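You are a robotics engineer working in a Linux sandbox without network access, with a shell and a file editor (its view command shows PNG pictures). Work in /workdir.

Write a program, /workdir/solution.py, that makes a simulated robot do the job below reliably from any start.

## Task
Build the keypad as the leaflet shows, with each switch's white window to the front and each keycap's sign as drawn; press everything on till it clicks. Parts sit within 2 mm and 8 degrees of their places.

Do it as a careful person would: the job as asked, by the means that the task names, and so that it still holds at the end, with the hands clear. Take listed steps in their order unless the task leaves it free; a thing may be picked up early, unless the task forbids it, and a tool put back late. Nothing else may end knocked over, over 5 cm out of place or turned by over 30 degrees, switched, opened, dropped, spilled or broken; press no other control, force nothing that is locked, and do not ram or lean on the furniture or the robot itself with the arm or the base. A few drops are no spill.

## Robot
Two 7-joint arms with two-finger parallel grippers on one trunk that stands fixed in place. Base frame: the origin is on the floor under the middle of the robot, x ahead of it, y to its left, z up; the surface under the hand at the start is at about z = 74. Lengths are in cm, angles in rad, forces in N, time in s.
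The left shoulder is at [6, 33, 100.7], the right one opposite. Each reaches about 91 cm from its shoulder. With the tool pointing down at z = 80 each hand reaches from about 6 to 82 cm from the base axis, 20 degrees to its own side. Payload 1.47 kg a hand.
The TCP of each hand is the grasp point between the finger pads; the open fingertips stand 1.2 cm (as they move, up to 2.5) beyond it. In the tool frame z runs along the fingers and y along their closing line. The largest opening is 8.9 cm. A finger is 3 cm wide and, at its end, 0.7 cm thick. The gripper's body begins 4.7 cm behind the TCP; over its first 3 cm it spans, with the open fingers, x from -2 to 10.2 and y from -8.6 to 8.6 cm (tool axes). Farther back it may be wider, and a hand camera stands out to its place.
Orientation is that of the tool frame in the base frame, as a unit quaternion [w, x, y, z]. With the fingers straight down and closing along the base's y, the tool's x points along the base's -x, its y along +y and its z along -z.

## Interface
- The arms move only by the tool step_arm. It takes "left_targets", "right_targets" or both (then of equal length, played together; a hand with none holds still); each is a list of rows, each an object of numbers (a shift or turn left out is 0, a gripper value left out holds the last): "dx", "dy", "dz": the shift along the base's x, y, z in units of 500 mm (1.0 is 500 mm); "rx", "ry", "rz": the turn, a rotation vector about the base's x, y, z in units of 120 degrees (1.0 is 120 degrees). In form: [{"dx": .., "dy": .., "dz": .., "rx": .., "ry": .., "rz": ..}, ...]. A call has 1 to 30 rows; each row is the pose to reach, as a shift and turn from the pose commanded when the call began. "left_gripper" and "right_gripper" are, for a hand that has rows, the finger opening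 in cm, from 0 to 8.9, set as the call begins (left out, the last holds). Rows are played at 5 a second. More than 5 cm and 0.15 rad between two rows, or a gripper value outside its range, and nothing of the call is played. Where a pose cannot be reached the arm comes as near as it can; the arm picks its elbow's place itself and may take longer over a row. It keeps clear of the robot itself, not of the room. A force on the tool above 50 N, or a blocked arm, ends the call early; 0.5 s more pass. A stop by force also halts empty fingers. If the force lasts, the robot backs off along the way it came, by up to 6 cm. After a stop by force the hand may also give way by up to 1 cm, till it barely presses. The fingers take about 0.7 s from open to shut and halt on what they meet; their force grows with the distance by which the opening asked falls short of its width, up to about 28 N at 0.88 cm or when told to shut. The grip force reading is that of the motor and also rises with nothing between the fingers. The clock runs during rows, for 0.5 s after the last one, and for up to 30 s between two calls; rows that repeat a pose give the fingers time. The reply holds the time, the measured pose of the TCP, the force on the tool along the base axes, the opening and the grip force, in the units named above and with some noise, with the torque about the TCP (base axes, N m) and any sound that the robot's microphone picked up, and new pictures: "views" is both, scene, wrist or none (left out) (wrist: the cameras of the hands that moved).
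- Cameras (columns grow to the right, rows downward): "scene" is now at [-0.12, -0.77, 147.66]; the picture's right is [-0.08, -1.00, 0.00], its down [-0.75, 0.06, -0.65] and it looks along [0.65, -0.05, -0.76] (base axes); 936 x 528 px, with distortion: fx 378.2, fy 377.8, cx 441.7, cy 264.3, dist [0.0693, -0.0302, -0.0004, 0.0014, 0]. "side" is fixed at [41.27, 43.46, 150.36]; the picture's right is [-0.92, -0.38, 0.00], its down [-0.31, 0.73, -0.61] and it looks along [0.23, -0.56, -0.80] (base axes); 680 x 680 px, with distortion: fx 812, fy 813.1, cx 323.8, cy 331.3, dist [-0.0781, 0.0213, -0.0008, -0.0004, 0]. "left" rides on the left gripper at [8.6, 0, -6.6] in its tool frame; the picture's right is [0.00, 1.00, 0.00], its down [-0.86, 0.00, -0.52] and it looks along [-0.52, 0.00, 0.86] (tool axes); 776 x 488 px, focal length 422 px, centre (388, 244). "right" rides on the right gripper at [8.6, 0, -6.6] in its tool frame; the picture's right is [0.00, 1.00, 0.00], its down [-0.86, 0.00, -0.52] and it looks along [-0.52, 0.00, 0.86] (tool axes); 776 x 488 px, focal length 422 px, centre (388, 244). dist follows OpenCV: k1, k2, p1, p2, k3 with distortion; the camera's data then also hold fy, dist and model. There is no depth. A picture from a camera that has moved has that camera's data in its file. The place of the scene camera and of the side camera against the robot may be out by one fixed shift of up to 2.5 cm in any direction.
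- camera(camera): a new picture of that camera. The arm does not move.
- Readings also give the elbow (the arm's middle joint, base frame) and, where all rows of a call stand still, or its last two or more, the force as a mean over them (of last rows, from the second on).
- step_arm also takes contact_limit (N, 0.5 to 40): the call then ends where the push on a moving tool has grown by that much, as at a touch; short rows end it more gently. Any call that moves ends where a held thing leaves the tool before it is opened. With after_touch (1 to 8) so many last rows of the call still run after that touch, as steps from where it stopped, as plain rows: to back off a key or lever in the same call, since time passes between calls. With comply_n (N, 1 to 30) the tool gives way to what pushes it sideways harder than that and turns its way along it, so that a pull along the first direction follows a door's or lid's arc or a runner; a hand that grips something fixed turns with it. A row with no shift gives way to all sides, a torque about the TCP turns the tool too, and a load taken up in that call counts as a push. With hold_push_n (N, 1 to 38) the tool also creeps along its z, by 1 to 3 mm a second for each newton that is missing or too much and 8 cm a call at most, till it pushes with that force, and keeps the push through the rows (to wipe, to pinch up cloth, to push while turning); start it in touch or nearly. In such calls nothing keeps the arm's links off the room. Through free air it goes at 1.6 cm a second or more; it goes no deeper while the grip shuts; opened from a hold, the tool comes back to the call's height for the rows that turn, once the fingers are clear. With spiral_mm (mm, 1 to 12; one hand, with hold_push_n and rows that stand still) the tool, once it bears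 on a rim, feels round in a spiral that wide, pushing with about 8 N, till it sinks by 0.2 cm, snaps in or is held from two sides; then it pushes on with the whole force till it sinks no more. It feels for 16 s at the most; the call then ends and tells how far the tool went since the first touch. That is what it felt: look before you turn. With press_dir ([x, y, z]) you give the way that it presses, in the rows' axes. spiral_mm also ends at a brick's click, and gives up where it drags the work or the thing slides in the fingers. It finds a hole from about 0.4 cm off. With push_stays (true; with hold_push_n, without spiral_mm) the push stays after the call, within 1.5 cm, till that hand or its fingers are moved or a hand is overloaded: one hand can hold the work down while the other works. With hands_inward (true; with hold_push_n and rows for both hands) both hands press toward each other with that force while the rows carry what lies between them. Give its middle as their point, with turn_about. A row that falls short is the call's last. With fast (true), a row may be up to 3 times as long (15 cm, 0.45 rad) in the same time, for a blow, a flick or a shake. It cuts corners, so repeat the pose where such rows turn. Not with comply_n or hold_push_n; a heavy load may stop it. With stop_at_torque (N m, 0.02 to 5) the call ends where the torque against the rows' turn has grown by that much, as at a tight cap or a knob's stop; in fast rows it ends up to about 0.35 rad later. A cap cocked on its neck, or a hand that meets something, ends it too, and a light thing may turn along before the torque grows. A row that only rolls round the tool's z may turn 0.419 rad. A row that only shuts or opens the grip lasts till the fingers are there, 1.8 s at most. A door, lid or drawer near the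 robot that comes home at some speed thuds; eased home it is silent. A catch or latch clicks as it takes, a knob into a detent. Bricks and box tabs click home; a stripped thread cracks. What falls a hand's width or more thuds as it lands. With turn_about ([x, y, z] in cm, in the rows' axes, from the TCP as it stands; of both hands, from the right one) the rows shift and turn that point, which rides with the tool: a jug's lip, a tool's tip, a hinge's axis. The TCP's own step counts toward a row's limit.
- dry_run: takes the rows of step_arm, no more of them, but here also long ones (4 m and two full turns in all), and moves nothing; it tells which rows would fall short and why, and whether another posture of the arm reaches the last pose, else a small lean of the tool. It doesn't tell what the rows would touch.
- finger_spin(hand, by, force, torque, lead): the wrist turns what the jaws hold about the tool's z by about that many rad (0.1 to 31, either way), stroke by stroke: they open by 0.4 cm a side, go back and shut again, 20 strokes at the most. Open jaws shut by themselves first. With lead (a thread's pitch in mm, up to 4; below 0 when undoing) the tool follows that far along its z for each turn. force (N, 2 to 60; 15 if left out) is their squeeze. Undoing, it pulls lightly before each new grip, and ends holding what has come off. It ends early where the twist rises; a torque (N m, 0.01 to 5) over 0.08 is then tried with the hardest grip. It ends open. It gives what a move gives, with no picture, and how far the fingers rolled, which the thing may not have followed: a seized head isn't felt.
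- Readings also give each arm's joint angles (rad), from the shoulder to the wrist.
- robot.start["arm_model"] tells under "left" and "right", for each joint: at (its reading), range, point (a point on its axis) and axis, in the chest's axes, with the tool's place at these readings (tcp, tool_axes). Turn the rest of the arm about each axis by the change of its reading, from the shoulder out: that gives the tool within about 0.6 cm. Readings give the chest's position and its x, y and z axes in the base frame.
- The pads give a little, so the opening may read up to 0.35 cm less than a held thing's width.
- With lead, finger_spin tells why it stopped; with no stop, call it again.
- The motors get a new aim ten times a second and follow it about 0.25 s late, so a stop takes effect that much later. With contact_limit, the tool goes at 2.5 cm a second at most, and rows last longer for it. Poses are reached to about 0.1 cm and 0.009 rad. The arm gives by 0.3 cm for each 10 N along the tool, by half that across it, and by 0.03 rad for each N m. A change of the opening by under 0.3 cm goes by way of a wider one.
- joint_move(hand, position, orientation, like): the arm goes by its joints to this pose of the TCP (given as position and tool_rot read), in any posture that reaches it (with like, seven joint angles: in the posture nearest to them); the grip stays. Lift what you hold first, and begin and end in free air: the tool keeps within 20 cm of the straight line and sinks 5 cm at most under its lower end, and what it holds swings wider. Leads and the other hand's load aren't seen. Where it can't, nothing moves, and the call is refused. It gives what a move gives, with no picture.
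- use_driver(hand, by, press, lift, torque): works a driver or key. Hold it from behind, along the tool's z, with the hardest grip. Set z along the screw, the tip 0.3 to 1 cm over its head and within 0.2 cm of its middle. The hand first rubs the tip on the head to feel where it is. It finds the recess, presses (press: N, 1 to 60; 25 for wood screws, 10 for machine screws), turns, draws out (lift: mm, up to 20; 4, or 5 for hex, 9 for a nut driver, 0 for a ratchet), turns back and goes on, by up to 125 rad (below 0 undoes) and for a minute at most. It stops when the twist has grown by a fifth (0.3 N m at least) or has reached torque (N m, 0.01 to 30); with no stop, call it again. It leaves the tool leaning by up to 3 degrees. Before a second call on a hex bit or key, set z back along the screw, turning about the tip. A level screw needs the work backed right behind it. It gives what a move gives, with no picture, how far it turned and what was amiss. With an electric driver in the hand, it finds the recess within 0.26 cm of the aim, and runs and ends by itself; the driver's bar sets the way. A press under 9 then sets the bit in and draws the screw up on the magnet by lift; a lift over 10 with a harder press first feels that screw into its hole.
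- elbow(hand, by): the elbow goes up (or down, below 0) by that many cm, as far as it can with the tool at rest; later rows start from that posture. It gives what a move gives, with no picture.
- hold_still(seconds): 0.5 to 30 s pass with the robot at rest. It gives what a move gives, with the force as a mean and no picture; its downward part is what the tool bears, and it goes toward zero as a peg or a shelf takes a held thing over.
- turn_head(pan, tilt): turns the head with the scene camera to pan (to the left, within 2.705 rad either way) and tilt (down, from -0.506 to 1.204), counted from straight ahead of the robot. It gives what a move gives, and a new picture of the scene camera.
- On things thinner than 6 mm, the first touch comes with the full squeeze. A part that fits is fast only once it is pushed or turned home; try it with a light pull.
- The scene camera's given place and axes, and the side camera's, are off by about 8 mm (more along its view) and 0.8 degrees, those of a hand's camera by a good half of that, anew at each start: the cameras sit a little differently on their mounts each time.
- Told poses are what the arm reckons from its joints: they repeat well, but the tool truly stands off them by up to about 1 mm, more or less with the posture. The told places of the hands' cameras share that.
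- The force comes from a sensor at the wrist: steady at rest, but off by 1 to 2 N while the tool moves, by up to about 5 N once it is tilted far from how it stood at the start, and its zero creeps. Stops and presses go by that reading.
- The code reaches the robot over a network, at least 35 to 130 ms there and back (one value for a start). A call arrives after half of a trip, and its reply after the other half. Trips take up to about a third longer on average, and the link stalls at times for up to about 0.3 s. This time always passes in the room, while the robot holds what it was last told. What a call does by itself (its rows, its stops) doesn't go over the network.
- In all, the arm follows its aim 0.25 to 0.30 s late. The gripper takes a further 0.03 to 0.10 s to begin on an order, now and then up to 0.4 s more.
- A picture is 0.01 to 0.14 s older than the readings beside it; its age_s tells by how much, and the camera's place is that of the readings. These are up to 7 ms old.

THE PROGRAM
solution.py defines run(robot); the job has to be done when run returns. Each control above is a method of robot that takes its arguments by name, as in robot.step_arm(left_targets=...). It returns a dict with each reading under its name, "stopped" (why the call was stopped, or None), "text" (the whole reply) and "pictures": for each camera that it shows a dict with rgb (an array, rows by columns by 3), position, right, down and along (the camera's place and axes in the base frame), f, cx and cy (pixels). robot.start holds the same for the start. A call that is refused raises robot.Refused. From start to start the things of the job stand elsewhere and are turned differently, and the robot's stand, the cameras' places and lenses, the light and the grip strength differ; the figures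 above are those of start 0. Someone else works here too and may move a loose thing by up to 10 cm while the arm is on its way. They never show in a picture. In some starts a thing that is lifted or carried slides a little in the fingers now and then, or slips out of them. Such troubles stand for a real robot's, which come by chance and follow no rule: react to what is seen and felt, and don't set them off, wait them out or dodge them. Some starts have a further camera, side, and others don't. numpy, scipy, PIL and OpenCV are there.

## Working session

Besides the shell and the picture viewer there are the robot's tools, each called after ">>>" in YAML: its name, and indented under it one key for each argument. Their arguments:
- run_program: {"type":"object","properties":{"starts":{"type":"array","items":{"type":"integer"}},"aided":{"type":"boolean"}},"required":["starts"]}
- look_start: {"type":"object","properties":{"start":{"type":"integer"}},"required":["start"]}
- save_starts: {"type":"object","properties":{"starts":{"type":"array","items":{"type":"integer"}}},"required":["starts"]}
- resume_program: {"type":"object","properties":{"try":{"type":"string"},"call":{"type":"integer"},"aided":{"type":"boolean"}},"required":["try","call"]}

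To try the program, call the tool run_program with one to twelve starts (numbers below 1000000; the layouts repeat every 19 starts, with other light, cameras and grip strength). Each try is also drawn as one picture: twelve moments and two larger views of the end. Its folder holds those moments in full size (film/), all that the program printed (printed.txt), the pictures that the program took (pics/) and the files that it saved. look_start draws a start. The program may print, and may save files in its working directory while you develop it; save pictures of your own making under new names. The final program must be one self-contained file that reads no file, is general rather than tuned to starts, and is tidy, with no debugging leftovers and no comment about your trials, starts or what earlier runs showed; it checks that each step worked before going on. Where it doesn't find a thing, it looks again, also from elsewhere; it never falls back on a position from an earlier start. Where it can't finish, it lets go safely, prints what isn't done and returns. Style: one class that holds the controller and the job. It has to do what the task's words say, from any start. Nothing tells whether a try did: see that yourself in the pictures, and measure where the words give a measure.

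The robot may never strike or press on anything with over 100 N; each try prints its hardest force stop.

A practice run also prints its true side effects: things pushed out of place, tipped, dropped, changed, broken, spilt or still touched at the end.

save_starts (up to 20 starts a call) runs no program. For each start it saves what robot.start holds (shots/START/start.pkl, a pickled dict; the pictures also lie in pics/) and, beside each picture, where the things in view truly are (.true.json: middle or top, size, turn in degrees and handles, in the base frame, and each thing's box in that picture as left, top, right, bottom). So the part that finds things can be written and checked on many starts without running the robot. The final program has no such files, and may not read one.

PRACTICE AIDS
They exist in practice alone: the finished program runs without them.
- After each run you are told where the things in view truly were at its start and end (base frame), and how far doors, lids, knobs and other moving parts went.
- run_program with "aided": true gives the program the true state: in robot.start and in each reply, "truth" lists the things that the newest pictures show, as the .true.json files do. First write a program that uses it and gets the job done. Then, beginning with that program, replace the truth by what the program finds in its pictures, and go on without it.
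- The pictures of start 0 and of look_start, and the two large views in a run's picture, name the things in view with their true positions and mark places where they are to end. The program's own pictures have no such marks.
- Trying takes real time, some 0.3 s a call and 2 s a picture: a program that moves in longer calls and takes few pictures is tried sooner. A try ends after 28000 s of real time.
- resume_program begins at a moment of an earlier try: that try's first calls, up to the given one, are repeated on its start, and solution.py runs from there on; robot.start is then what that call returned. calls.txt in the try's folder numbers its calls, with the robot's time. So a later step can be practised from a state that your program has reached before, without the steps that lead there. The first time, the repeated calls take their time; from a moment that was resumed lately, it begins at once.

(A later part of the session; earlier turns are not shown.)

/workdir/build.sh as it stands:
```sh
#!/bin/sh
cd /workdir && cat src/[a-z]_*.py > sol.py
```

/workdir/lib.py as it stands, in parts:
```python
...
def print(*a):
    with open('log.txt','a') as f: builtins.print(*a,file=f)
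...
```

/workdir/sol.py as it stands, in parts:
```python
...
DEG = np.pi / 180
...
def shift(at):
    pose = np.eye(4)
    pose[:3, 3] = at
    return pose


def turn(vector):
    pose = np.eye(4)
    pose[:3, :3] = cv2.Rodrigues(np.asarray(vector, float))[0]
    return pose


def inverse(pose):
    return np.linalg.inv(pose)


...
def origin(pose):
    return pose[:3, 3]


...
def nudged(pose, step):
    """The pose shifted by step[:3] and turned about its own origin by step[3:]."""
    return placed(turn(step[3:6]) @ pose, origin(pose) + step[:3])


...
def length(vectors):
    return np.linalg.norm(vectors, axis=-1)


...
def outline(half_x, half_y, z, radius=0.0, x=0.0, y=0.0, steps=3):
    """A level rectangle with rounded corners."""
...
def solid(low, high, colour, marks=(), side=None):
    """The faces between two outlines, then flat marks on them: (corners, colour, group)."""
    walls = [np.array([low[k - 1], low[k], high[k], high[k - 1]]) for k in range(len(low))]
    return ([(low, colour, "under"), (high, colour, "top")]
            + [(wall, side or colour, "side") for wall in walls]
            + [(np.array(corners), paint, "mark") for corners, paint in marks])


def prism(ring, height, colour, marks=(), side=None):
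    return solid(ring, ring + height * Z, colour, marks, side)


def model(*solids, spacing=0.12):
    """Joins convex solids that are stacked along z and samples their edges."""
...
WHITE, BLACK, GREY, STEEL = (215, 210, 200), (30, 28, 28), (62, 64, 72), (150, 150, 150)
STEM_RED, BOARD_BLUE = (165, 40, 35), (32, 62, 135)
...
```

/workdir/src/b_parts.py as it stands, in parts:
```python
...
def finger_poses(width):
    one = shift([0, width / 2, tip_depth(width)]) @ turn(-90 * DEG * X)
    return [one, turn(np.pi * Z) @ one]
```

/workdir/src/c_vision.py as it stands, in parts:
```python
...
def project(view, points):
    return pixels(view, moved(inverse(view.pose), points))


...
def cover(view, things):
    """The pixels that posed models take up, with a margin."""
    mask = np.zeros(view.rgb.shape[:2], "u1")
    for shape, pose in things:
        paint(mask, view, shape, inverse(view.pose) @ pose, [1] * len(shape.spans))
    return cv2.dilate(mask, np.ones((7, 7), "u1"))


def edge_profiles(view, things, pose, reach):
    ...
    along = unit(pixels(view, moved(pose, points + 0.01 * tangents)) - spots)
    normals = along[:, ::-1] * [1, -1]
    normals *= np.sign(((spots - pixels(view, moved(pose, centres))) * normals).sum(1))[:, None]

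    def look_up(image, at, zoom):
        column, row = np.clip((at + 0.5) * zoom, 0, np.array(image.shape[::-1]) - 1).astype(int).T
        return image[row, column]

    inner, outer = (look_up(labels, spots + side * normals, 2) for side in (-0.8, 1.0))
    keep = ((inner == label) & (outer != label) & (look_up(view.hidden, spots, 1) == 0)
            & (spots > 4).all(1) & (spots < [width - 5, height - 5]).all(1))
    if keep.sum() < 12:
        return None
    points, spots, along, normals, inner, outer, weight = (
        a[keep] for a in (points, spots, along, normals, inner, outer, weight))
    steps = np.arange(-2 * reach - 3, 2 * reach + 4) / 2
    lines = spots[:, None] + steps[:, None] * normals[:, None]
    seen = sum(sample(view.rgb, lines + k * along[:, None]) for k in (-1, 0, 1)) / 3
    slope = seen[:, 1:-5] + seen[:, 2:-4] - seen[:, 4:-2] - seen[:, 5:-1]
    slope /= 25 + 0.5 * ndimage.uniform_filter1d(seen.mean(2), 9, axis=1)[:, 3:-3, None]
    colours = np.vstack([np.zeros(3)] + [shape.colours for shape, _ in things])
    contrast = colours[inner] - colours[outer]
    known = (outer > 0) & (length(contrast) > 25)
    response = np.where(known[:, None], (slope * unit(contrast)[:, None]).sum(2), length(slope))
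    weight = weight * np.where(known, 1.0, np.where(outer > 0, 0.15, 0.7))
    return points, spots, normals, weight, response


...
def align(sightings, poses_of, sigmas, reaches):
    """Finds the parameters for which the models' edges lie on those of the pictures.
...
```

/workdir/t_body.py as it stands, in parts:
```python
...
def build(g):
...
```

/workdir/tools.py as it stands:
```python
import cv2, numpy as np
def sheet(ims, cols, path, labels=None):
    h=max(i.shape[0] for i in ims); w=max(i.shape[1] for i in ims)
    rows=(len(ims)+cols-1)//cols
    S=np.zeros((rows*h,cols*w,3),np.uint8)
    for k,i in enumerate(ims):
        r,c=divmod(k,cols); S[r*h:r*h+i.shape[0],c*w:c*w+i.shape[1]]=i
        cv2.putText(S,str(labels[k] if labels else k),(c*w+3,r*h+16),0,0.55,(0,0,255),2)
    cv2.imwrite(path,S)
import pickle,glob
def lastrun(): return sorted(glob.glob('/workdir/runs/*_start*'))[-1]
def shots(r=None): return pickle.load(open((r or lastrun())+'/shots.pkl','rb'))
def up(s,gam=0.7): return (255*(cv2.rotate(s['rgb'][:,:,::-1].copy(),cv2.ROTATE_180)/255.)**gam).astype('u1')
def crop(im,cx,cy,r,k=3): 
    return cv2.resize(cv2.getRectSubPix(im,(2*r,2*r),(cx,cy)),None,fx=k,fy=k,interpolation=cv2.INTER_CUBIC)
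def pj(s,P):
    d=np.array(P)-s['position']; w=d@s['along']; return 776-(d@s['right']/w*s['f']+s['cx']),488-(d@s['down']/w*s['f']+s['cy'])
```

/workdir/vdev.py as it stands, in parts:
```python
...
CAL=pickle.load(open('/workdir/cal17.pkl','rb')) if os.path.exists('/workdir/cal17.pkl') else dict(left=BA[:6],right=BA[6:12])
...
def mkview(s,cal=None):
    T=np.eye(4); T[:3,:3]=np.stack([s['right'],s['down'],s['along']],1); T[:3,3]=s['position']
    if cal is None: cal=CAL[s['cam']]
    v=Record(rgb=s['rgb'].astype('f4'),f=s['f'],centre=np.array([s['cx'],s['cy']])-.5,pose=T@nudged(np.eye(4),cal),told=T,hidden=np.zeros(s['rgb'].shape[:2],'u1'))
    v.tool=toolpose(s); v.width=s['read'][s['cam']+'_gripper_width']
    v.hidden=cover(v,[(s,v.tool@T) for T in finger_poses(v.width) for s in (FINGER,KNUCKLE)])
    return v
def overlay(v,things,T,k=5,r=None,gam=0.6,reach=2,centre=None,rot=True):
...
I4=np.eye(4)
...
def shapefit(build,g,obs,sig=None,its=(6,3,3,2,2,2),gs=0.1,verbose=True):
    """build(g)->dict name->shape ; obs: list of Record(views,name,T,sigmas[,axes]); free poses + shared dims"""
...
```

View /workdir/v/a.png

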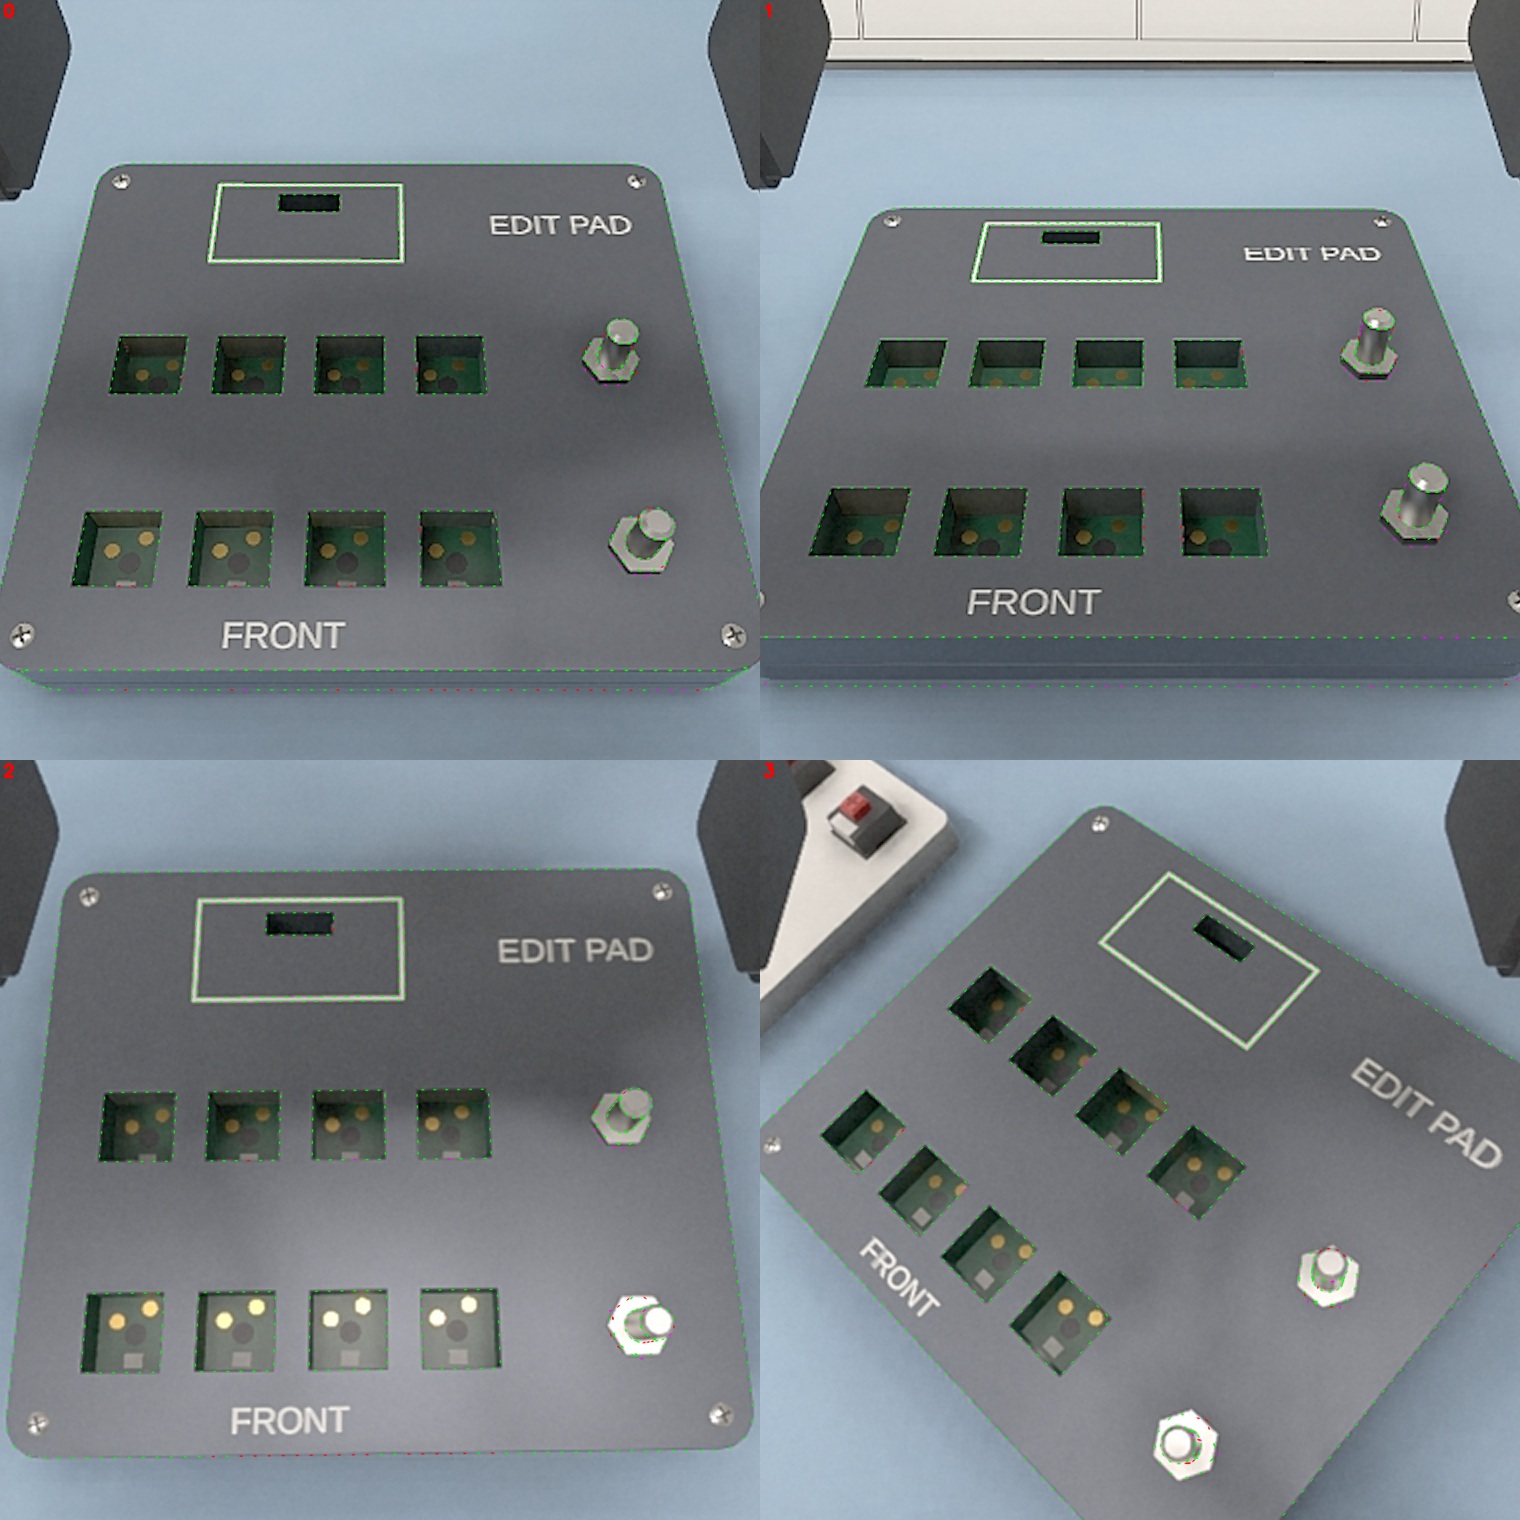

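```bash
cd /workdir && cat > t_cal.py <<'EOF'
from t_body import *
g=pickle.load(open('g_body.pkl','rb')); g['H']=1.5
body=build(g)['b']; T0=shift([59.7,-3,76.4]); cal={}
own={'left':[shots('runs/004_start17')[i] for i in (32,30)],'right':[shots('runs/006_start17')[i] for i in (12,24)]}
for h,idx in(('left',[0,1,2,3,4,5,6]),('left',[0,1]),('left',[2,3]),('right',[0,1,2,3,4,6,7]),('right',[0,1]),('right',[2,3])):
  for extra in(0,1):
    SS=[s for s in S if s['cam']==h]
    V=[mkview(SS[i]) for i in idx]; F=[]
    for v in V[:2]+[mkview(s) for s in own[h]]*extra:
        f=copy.copy(v); f.hidden=cover(v,[(KNUCKLE,v.tool@T) for T in finger_poses(v.width)]); F.append(f)
    def poses(x):
        c=inverse(nudged(I4,x[:6])); B=nudged(T0,x[6:12])
        return [c@inverse(v.told)@shift(e)@B for v,e in zip(V,x[12:].reshape(-1,3))]+[c@inverse(v.told)@v.tool for v in F]
    t=time.time()
    x,sh=align([(v,[(body,I4)]) for v in V]+[(f,[(FINGER,T) for T in finger_poses(f.width)]) for f in F],poses,[.4]*3+[.01]*3+[1,1,.3,.001,.001,.05]+[.04]*3*len(V),(20,10,5,3,2))
    cam=origin(inverse(V[0].tool)@V[0].told@nudged(I4,x[:6]))
    print(h,x[:12],cam,np.array(sh)[len(V):])
    if len(idx)>3 and extra: cal[h]=x[:6]; im=[]; globals()['k'+h]=[overlay(mk,[(FINGER,T) for T in finger_poses(mk.width)],mk.tool,2,190,centre=[0,0,-mk.width/2]) for mk in [Record(**{**f.__dict__,'pose':f.told@nudged(I4,x[:6])}) for f in F[1:3]]]
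sheet(kleft+kright,2,'v/a.png')
pickle.dump(cal,open('cal17.pkl','wb'))
EOF
python3 t_cal.py
```

```text
left [-0.099  0.192 -0.064 -0.003 -0.004  0.006  0.026  0.016 -0.038 -0.     0.001  0.001] [ 8.502 -0.099 -6.807] [0.685 0.505]
left [-0.07   0.2   -0.068 -0.003 -0.005  0.007  0.024  0.023 -0.033 -0.     0.001 -0.   ] [ 8.498 -0.069 -6.815] [0.719 0.7   0.895 0.436]
left [-0.123  0.175 -0.019 -0.006 -0.001  0.006  0.089  0.046 -0.063  0.     0.     0.002] [ 8.494 -0.123 -6.76 ] [0.725 0.713]
left [-0.084  0.18  -0.028 -0.006 -0.003  0.007  0.092  0.051 -0.054 -0.     0.     0.   ] [ 8.494 -0.084 -6.77 ] [0.6   0.729 0.867 0.592]
left [-0.086  0.184 -0.053 -0.005 -0.002  0.007  0.087  0.065 -0.032 -0.     0.     0.001] [ 8.497 -0.095 -6.797] [0.785 0.836]
left [-0.11   0.188 -0.047 -0.005 -0.     0.006  0.097  0.065 -0.03  -0.    -0.     0.002] [ 8.49  -0.119 -6.793] [0.775 0.74  0.782 0.707]
right [ 0.073  0.007 -0.085  0.001  0.003 -0.002 -0.06   0.086  0.085 -0.     0.001  0.003] [ 8.768  0.071 -6.797] [0.235 0.471]
right [ 0.086 -0.005 -0.061  0.001  0.003 -0.001 -0.062  0.09   0.061 -0.     0.001  0.002] [ 8.765  0.083 -6.77 ] [0.342 0.49  0.067 0.893]
right [ 0.132  0.005  0.039 -0.002  0.002  0.     0.058  0.091  0.003 -0.     0.     0.001] [ 8.706  0.13  -6.689] [0.549 0.772]
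right [ 0.117 -0.003  0.05  -0.002  0.002 -0.001  0.055  0.081 -0.01  -0.     0.     0.002] [ 8.707  0.115 -6.676] [0.688 0.625 0.092 0.455]
right [ 0.111 -0.046  0.045 -0.002  0.004  0.001  0.039  0.106 -0.019 -0.    -0.     0.001] [ 8.718  0.098 -6.671] [0.746 0.672]
right [ 0.098 -0.047  0.049 -0.002  0.004  0.     0.042  0.104 -0.021 -0.    -0.     0.002] [ 8.716  0.086 -6.667] [0.736 0.766 0.073 0.222]
```

View /workdir/v/a.png

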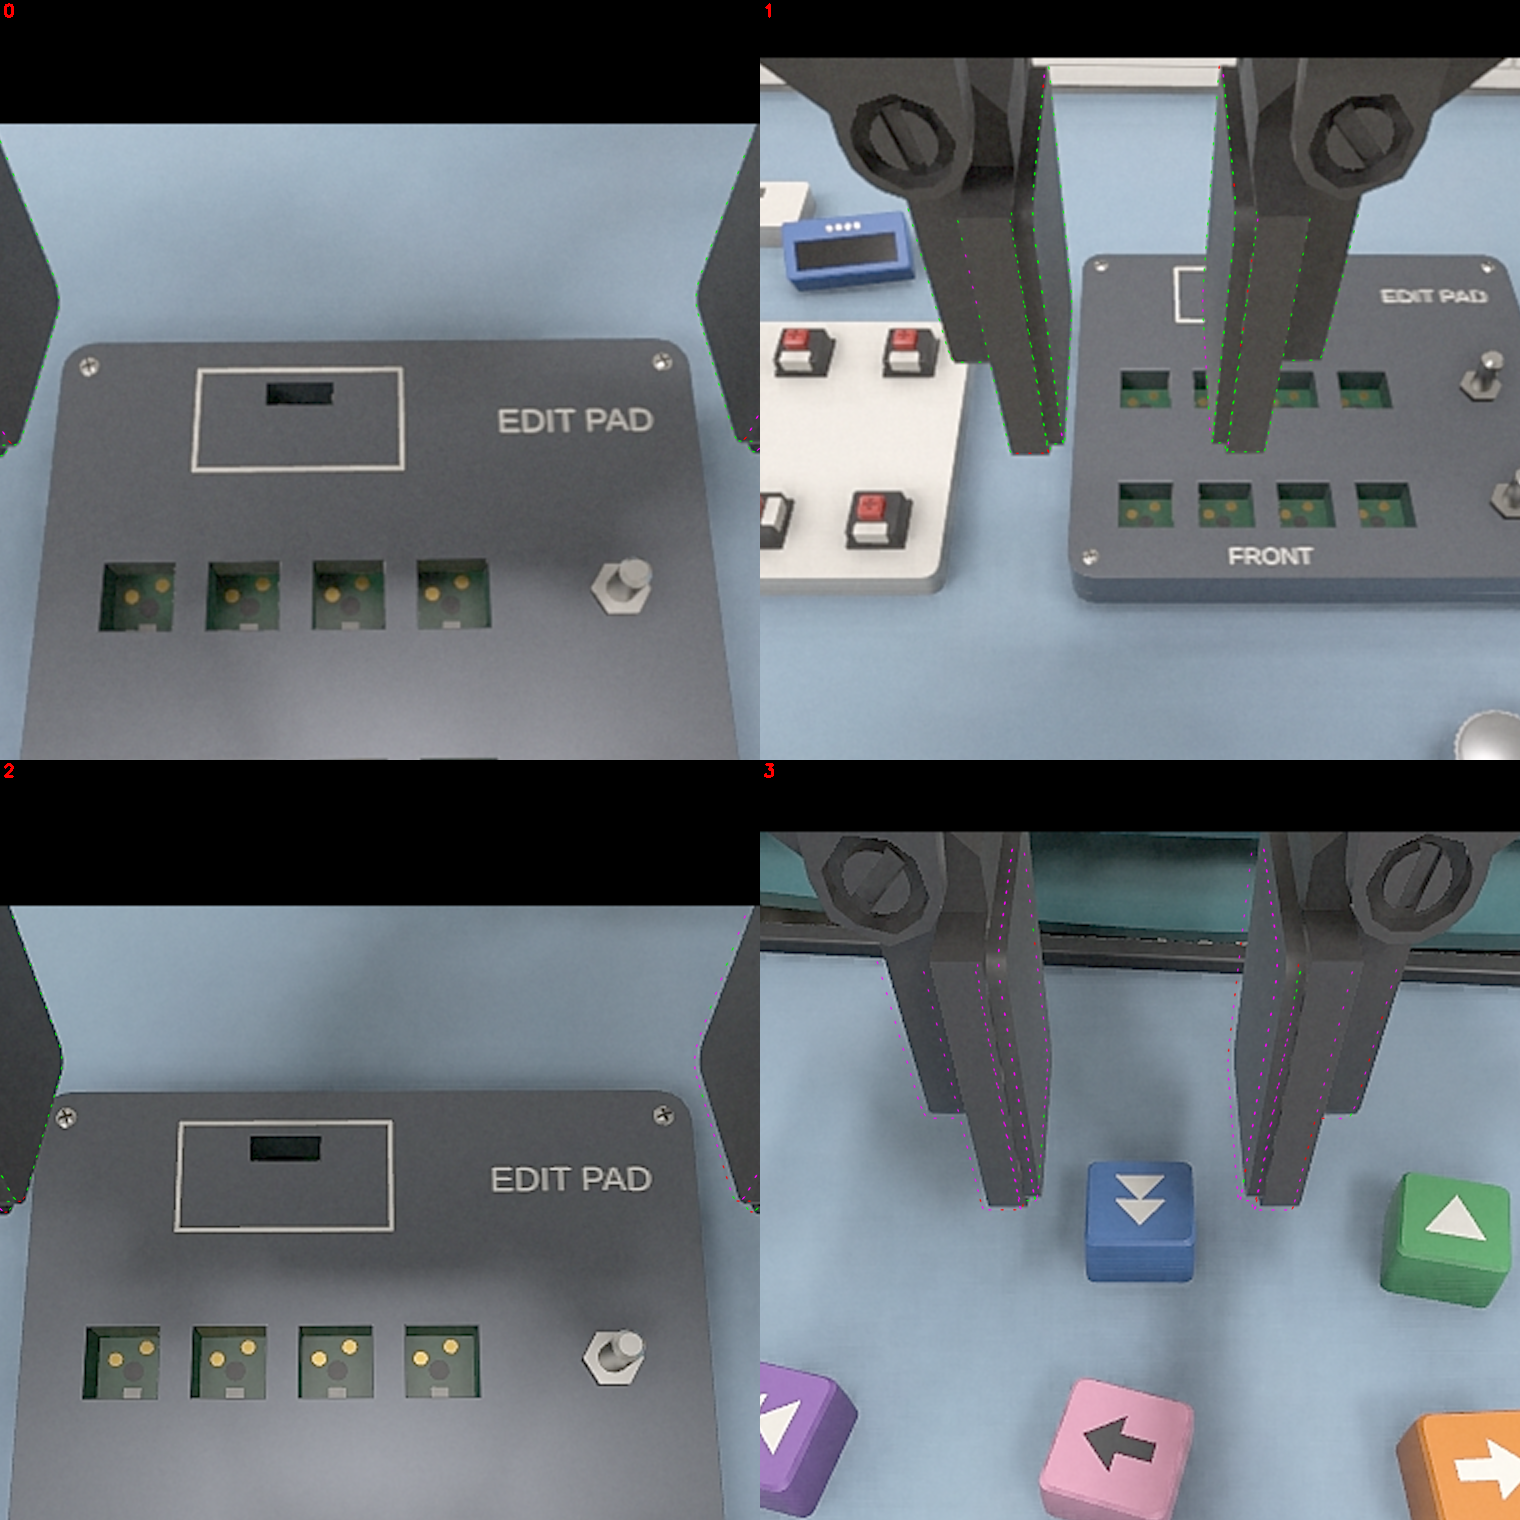

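```bash
cd /workdir && cat > t_parts.py <<'EOF'
from vdev import *
import vdev
vdev.CAL=CAL=dict(left=np.array([-.11,.19,-.06,-.004,-.003,.006]),right=np.array([.05,-.045,.048,-.003,.003,0])); pickle.dump(CAL,open('cal17.pkl','wb'))
S3=shots('runs/003_start17'); S5=shots('runs/005_start17'); S6=shots('runs/006_start17')
def vis(v,T,m=40):
    c=project(v,origin(T)); return m<c[0]<776-m and m<c[1]<488-m and not v.hidden[int(c[1]),int(c[0])] and length(origin(T)-origin(v.pose))<26
def build(g):
    h=g['h']
    win=[([(-g['top'],-g['ww'],h),(-g['top'],g['ww'],h),(-g['wx'],g['ww'],h),(-g['wx'],-g['ww'],h)],WHITE)]
    xf=g['top']+(g['bot']-g['top'])*(h-g['wz'])/(h-g['ft'])
    win+=[([(-g['top'],-g['ww'],h),(-g['top'],g['ww'],h),(-xf,g['ww'],g['wz']),(-xf,-g['ww'],g['wz'])],WHITE)]
    return {'s':model(prism(outline(g['fl'],g['fl'],0,.06,steps=1),g['ft'],BLACK),
        solid(outline(g['bot'],g['boty'],g['ft'],.06,steps=1),outline(g['top'],g['topy'],h,.06,steps=1),BLACK,win),
        prism(outline(g['st'],g['sty'],h,.05,g['sx'],steps=1),g['sh']-h,STEM_RED),spacing=.08)}
g=dict(fl=.78,ft=.1,bot=.71,boty=.71,top=.65,topy=.65,h=.67,ww=.415,wx=.33,wz=.35,st=.29,sty=.29,sh=1.03,sx=0)
obs=[]
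yaws=[-90,0,-90,-90,-180,-90,0,-90]
V=[mkview(s) for s in S3[9:13]+S5[:7]+[S6[0]]]
for k,(x,y) in enumerate(product((61.7,55.7),(18.5,15.3,12.1,8.9))):
    T=shift([x,y,75.7])@turn(Z*DEG*(yaws[k]+90))
    for v in V:
        if vis(v,T): obs.append(Record(views=[v],name='s',T=T,sigmas=[.2,.2,.02,.005,.005,.03]))
print(len(obs))
g=shapefit(build,g,obs,its=(3,3,2,2,2))
sh=build(g)['s']; print(np.array([o.x for o in obs]).mean(0),np.array([o.x for o in obs]).std(0))
obs.sort(key=lambda o:length(origin(o.T)-origin(o.views[0].pose)))
sheet([overlay(o.views[0],[(sh,I4)],o.T,5,38) for o in obs[:32:2]],4,'v/a.png')
EOF
python3 t_parts.py
```

```text
80
0 median miss 0.647 share 0.679
1 median miss 0.533 share 0.751
2 median miss 0.38 share 0.827
3 median miss 0.315 share 0.841
4 median miss 0.29 share 0.842
fl=0.785(3), ft=0.021(10), bot=0.730(9), boty=0.744(10), top=0.679(4), topy=0.638(4), h=0.653(9), ww=0.414(4), wx=0.357(5), wz=0.258(14), st=0.299(3), sty=0.302(3), sh=0.941(10), sx=0.010(4)
[ 0.017  0.005  0.001 -0.     0.     0.   ] [0.049 0.038 0.001 0.    0.    0.001]
```

View /workdir/v/a.png

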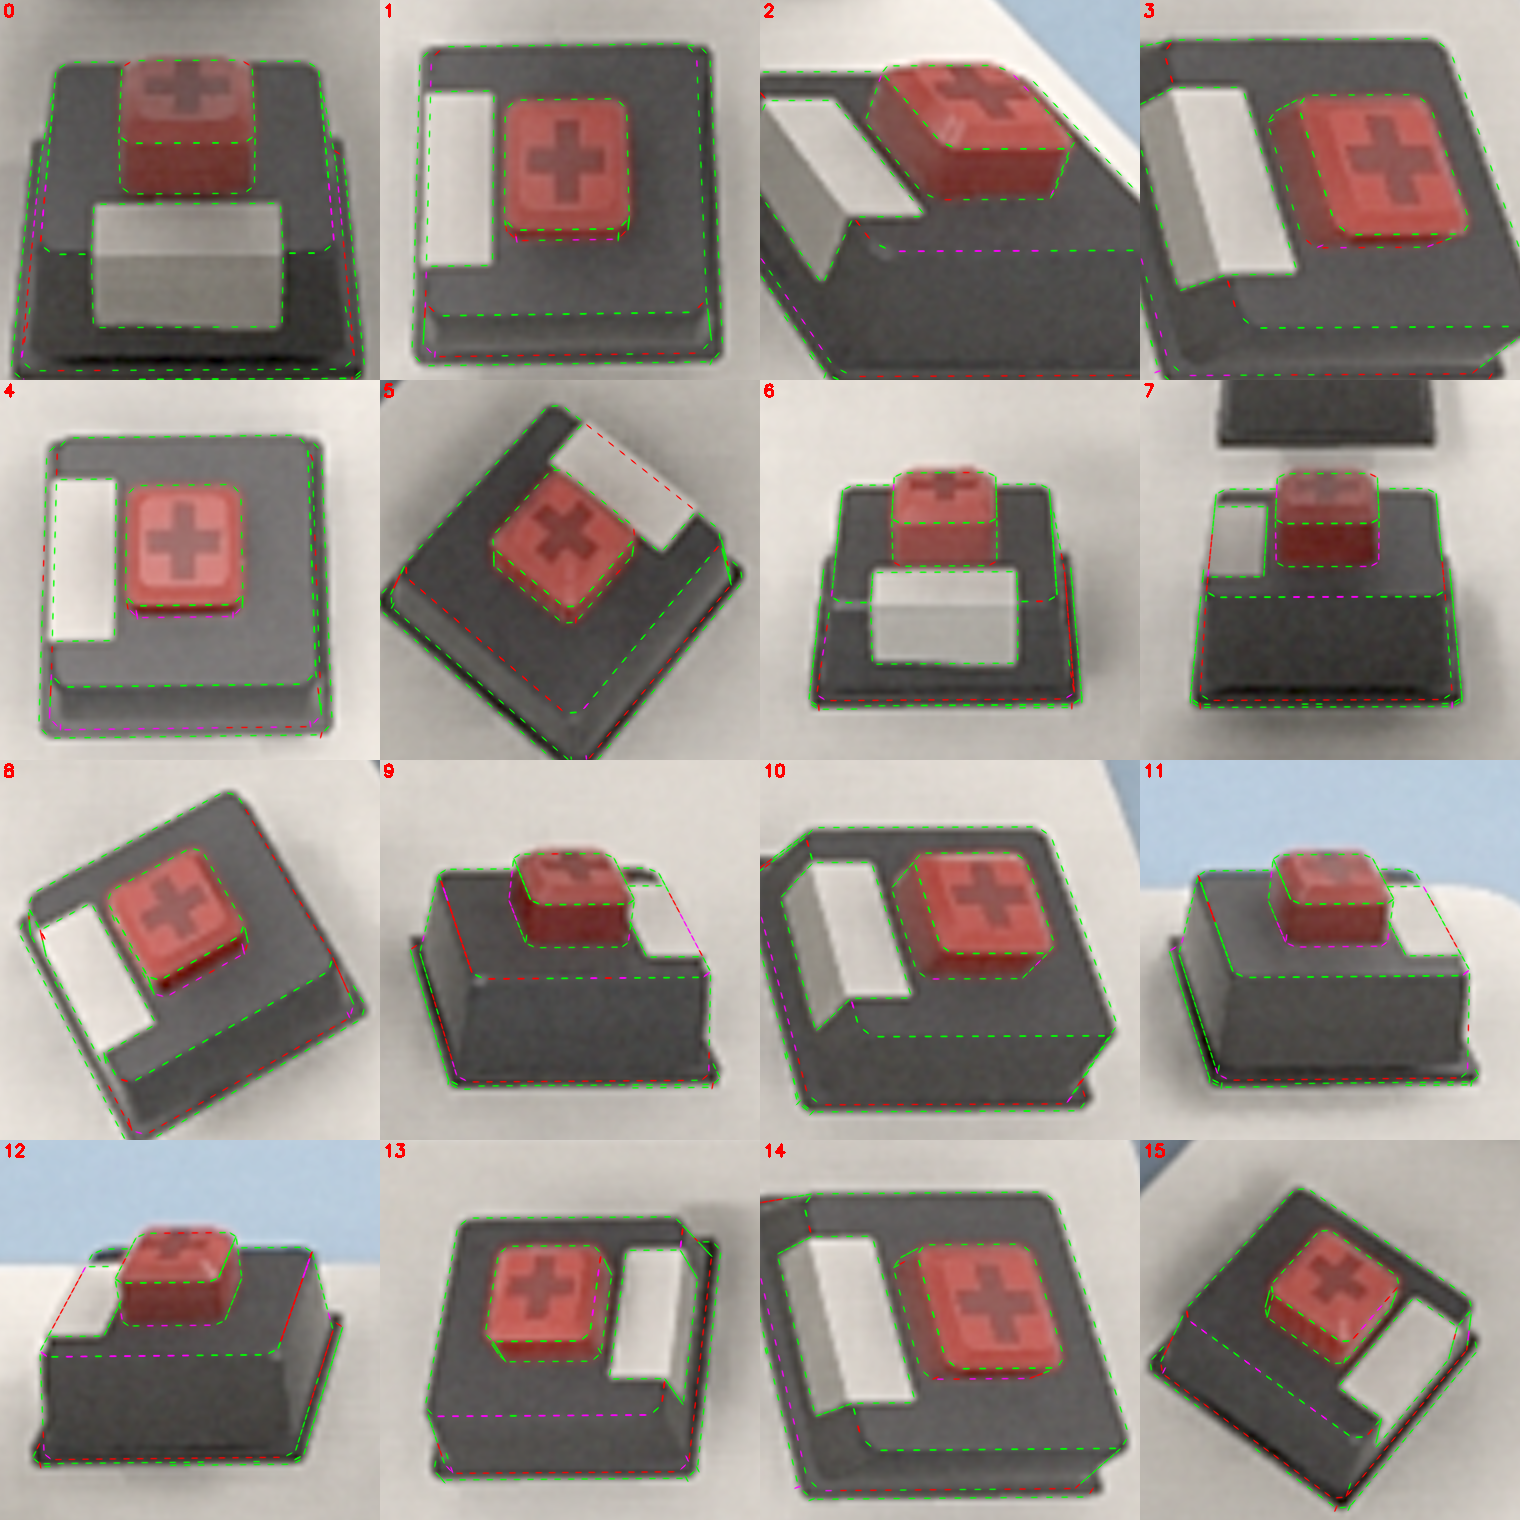

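```bash
cd /workdir && python3 - <<'EOF'
s=open('src/c_vision.py').read()
s=s.replace('''    inner, outer = (look_up(labels, spots + side * normals, 2) for side in (-0.8, 1.0))
    keep = ((inner == label) & (outer != label) & (look_up(view.hidden, spots, 1) == 0)
''','''    within, inner, outer, beyond = (look_up(labels, spots + side * normals, 2)
                                    for side in (-3.0, -0.8, 1.0, 3.0))
    colours = np.vstack([np.zeros(3)] + [shape.colours for shape, _ in things])
    contrast = colours[inner] - colours[outer]
    crease = (outer > 0) & (length(contrast) < 35)
    keep = ((inner == label) & (outer != label) & (look_up(view.hidden, spots, 1) == 0)
            & (~crease | (within == inner) & (beyond == outer))
''')
s=s.replace('''    points, spots, along, normals, inner, outer, weight = (
        a[keep] for a in (points, spots, along, normals, inner, outer, weight))''','''    weight = weight * np.where(crease, 0.15, np.where(outer > 0, 1.0, 0.7))
    points, spots, along, normals, contrast, known, weight = (
        a[keep] for a in (points, spots, along, normals, contrast, (outer > 0) & ~crease, weight))''')
s=s.replace('''    colours = np.vstack([np.zeros(3)] + [shape.colours for shape, _ in things])
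    contrast = colours[inner] - colours[outer]
    known = (outer > 0) & (length(contrast) > 25)
''','')
s=s.replace('''    weight = weight * np.where(known, 1.0, np.where(outer > 0, 0.15, 0.7))
''','')
open('src/c_vision.py','w').write(s)
EOF
./build.sh
cat > t_parts.py <<'EOF'
from vdev import *
import sys
S3=shots('runs/003_start17'); S5=shots('runs/005_start17'); S6=shots('runs/006_start17'); S4=shots('runs/004_start17')
def vis(v,T,m=40,d=26):
    c=project(v,origin(T)); return m<c[0]<776-m and m<c[1]<488-m and not v.hidden[int(c[1]),int(c[0])] and length(origin(T)-origin(v.pose))<d
def sw(g):
    h=g['h']
    win=[([(-g['wo'],-g['ww'],h),(-g['wo'],g['ww'],h),(-g['wx'],g['ww'],h),(-g['wx'],-g['ww'],h)],WHITE)]
    win+=[([(-g['wo'],-g['ww'],h),(-g['wo'],g['ww'],h),(-g['wf'],g['ww'],g['wz']),(-g['wf'],-g['ww'],g['wz'])],WHITE)]
    cross=[(outline(g['ca'],g['cb'],g['sh2']),(120,35,30)),(outline(g['cb'],g['ca'],g['sh2']),(120,35,30))]
    return {'s':model(prism(outline(g['fl'],g['fl'],0,.06,steps=1),g['ft'],BLACK),
        solid(outline(g['bot'],g['boty'],g['ft'],.06,steps=1),outline(g['top'],g['topy'],h,.06,steps=1),BLACK,win),
        prism(outline(g['st'],g['st'],h,.05,steps=1),g['sh']-h,STEM_RED),
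        solid(outline(g['st'],g['st'],g['sh'],.05,steps=1),outline(g['s2'],g['s2'],g['sh2'],.05,steps=1),STEM_RED,cross),spacing=.08)}
def cap(g):
    out={}
    P=lambda poly,sg=1:[(sg*v,-sg*u,g['h']) for u,v in poly]
    signs=dict(play=[[(g['p0'],g['p1']),(g['p0'],-g['p1']),(g['p2'],0)]],
      fwd=[[(g['f0'],g['f1']),(g['f0'],-g['f1']),(g['f2'],0)],[(g['f3'],g['f1']),(g['f3'],-g['f1']),(g['f4'],0)]],
      eject=[[(-g['e0'],g['e1']),(g['e0'],g['e1']),(0,g['e2'])],[(-g['e0'],g['e3']),(g['e0'],g['e3']),(g['e0'],g['e4']),(-g['e0'],g['e4'])]],
      skip=[[(g['s0'],g['s1']),(g['s0'],-g['s1']),(g['s2'],0)],[(g['s3'],-g['s1']),(g['s4'],-g['s1']),(g['s4'],g['s1']),(g['s3'],g['s1'])]],
      arrow=[[(-g['a0'],g['a1']),(g['a0'],g['a1']),(0,g['a2'])],[(-g['a3'],g['a4']),(g['a3'],g['a4']),(g['a3'],g['a1']),(-g['a3'],g['a1'])]])
    for n,(c,s,sg,ink) in dict(blue=((35,70,135),'fwd',-1,WHITE),green=((40,125,55),'play',1,WHITE),purple=((95,45,140),'fwd',1,WHITE),red=((170,40,35),'eject',1,WHITE),white=((190,185,175),'skip',-1,BLACK),yellow=((200,160,30),'skip',1,BLACK),orange=((205,105,30),'arrow',-1,WHITE),pink=((190,100,140),'arrow',1,BLACK)).items():
        out[n]=model(solid(outline(g['b'],g['b'],0,g['r']),outline(g['t'],g['t'],g['h']-g['bev'],g['r']),c),solid(outline(g['t'],g['t'],g['h']-g['bev'],g['r']),outline(g['t']-g['bev'],g['t']-g['bev'],g['h'],g['r']-.03),c,[(P(p,sg),ink) for p in signs[s]]),spacing=.08)
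    return out
which=sys.argv[1]
obs=[]
if which=='sw':
    build=sw; g=dict(fl=.78,ft=.1,bot=.71,boty=.71,top=.66,topy=.64,h=.65,ww=.415,wx=.355,wo=.69,wf=.72,wz=.26,st=.3,sh=.93,s2=.23,sh2=1.0,ca=.19,cb=.06)
    yaws=[-90,0,-90,-90,-180,-90,0,-90]
    V=[mkview(s) for s in S3[9:13]+S5[:7]+[S6[0]]]
    for k,(x,y) in enumerate(product((61.7,55.7),(18.5,15.3,12.1,8.9))):
        T=shift([x,y,75.7])@turn(Z*DEG*(yaws[k]+90))
        obs+=[Record(views=[v],name='s',T=T,sigmas=[.2,.2,.02,.005,.005,.03]) for v in V if vis(v,T)]
if which=='cap':
    build=cap; g=dict(b=.9,t=.86,h=1,bev=.06,r=.2,p0=-.35,p1=.47,p2=.47,f0=-.5,f1=.43,f2=.05,f3=0.0,f4=.55,e0=.47,e1=-.06,e2=.47,e3=-.39,e4=-.18,s0=-.47,s1=.41,s2=.2,s3=.23,s4=.43,a0=.43,a1=0,a2=.52,a3=.15,a4=-.5)
    V=[mkview(s) for s in [S3[6],S3[8],S6[12],S6[15],S6[18],S6[21],S6[24],S6[25],S6[26]]]; gone=[0,0,0,1,2,3,4,4,4]
    for k,(n,x,y,a) in enumerate([('blue',57.7,-23.2,-86),('green',52.7,-23.2,-98),('purple',62.7,-19,-10),('red',52.7,-14.8,-80),('white',56.7,-13.4,-160),('yellow',62.7,-14.8,-174),('orange',52.7,-19,-83),('pink',57.7,-19,-100)]):
        T=shift([x,y,74.7])@turn(Z*DEG*(a+90))
        obs+=[Record(views=[v],name=n,T=T,sigmas=[.2,.2,.02,.005,.005,.1]) for v,go in zip(V,gone) if vis(v,T) and k>=go]
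print(len(obs))
g=shapefit(build,g,obs,its=(3,3,2,2,2))
sh=build(g); print(np.array([o.x for o in obs]).mean(0),np.array([o.x for o in obs]).std(0))
obs.sort(key=lambda o:length(origin(o.T)-origin(o.views[0].pose)))
sheet([overlay(o.views[0],[(sh[o.name],I4)],o.T,4,47) for o in obs[:32:2]],4,'v/a.png')
EOF
python3 t_parts.py sw;  python3 t_parts.py cap
```

```text
80
0 median miss 0.225 share 0.85
1 median miss 0.194 share 0.873
2 median miss 0.188 share 0.88
3 median miss 0.193 share 0.878
4 median miss 0.189 share 0.872
fl=0.787(3), ft=0.021(10), bot=0.743(21), boty=0.730(20), top=0.667(5), topy=0.638(4), h=0.648(8), ww=0.414(4), wx=0.365(5), wo=0.708(7), wf=0.719(9), wz=0.251(17), st=0.302(2), sh=0.930(10), s2=0.230(100), sh2=1.021(8), ca=0.186(5), cb=0.061(3)
[ 0.023  0.007  0.001 -0.     0.     0.   ] [0.055 0.041 0.001 0.    0.    0.001]
41
0 median miss 0.428 share 0.834
1 median miss 0.208 share 0.931
2 median miss 0.156 share 0.963
3 median miss 0.149 share 0.967
4 median miss 0.149 share 0.967
b=0.889(6), t=0.865(5), h=1.067(12), bev=0.053(8), r=0.130(14), p0=-0.355(22), p1=0.479(29), p2=0.478(46), f0=-0.511(15), f1=0.423(20), f2=0.020(38), f3=-0.008(16), f4=0.524(32), e0=0.475(25), e1=-0.106(22), e2=0.467(46), e3=-0.423(23), e4=-0.219(23), s0=-0.421(13), s1=0.404(13), s2=0.227(28), s3=0.263(13), s4=0.444(13), a0=0.434(22), a1=-0.002(13), a2=0.509(24), a3=0.145(9), a4=-0.503(16)
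[ 0.025 -0.014  0.001 -0.    -0.    -0.004] [0.069 0.068 0.001 0.    0.    0.013]
```

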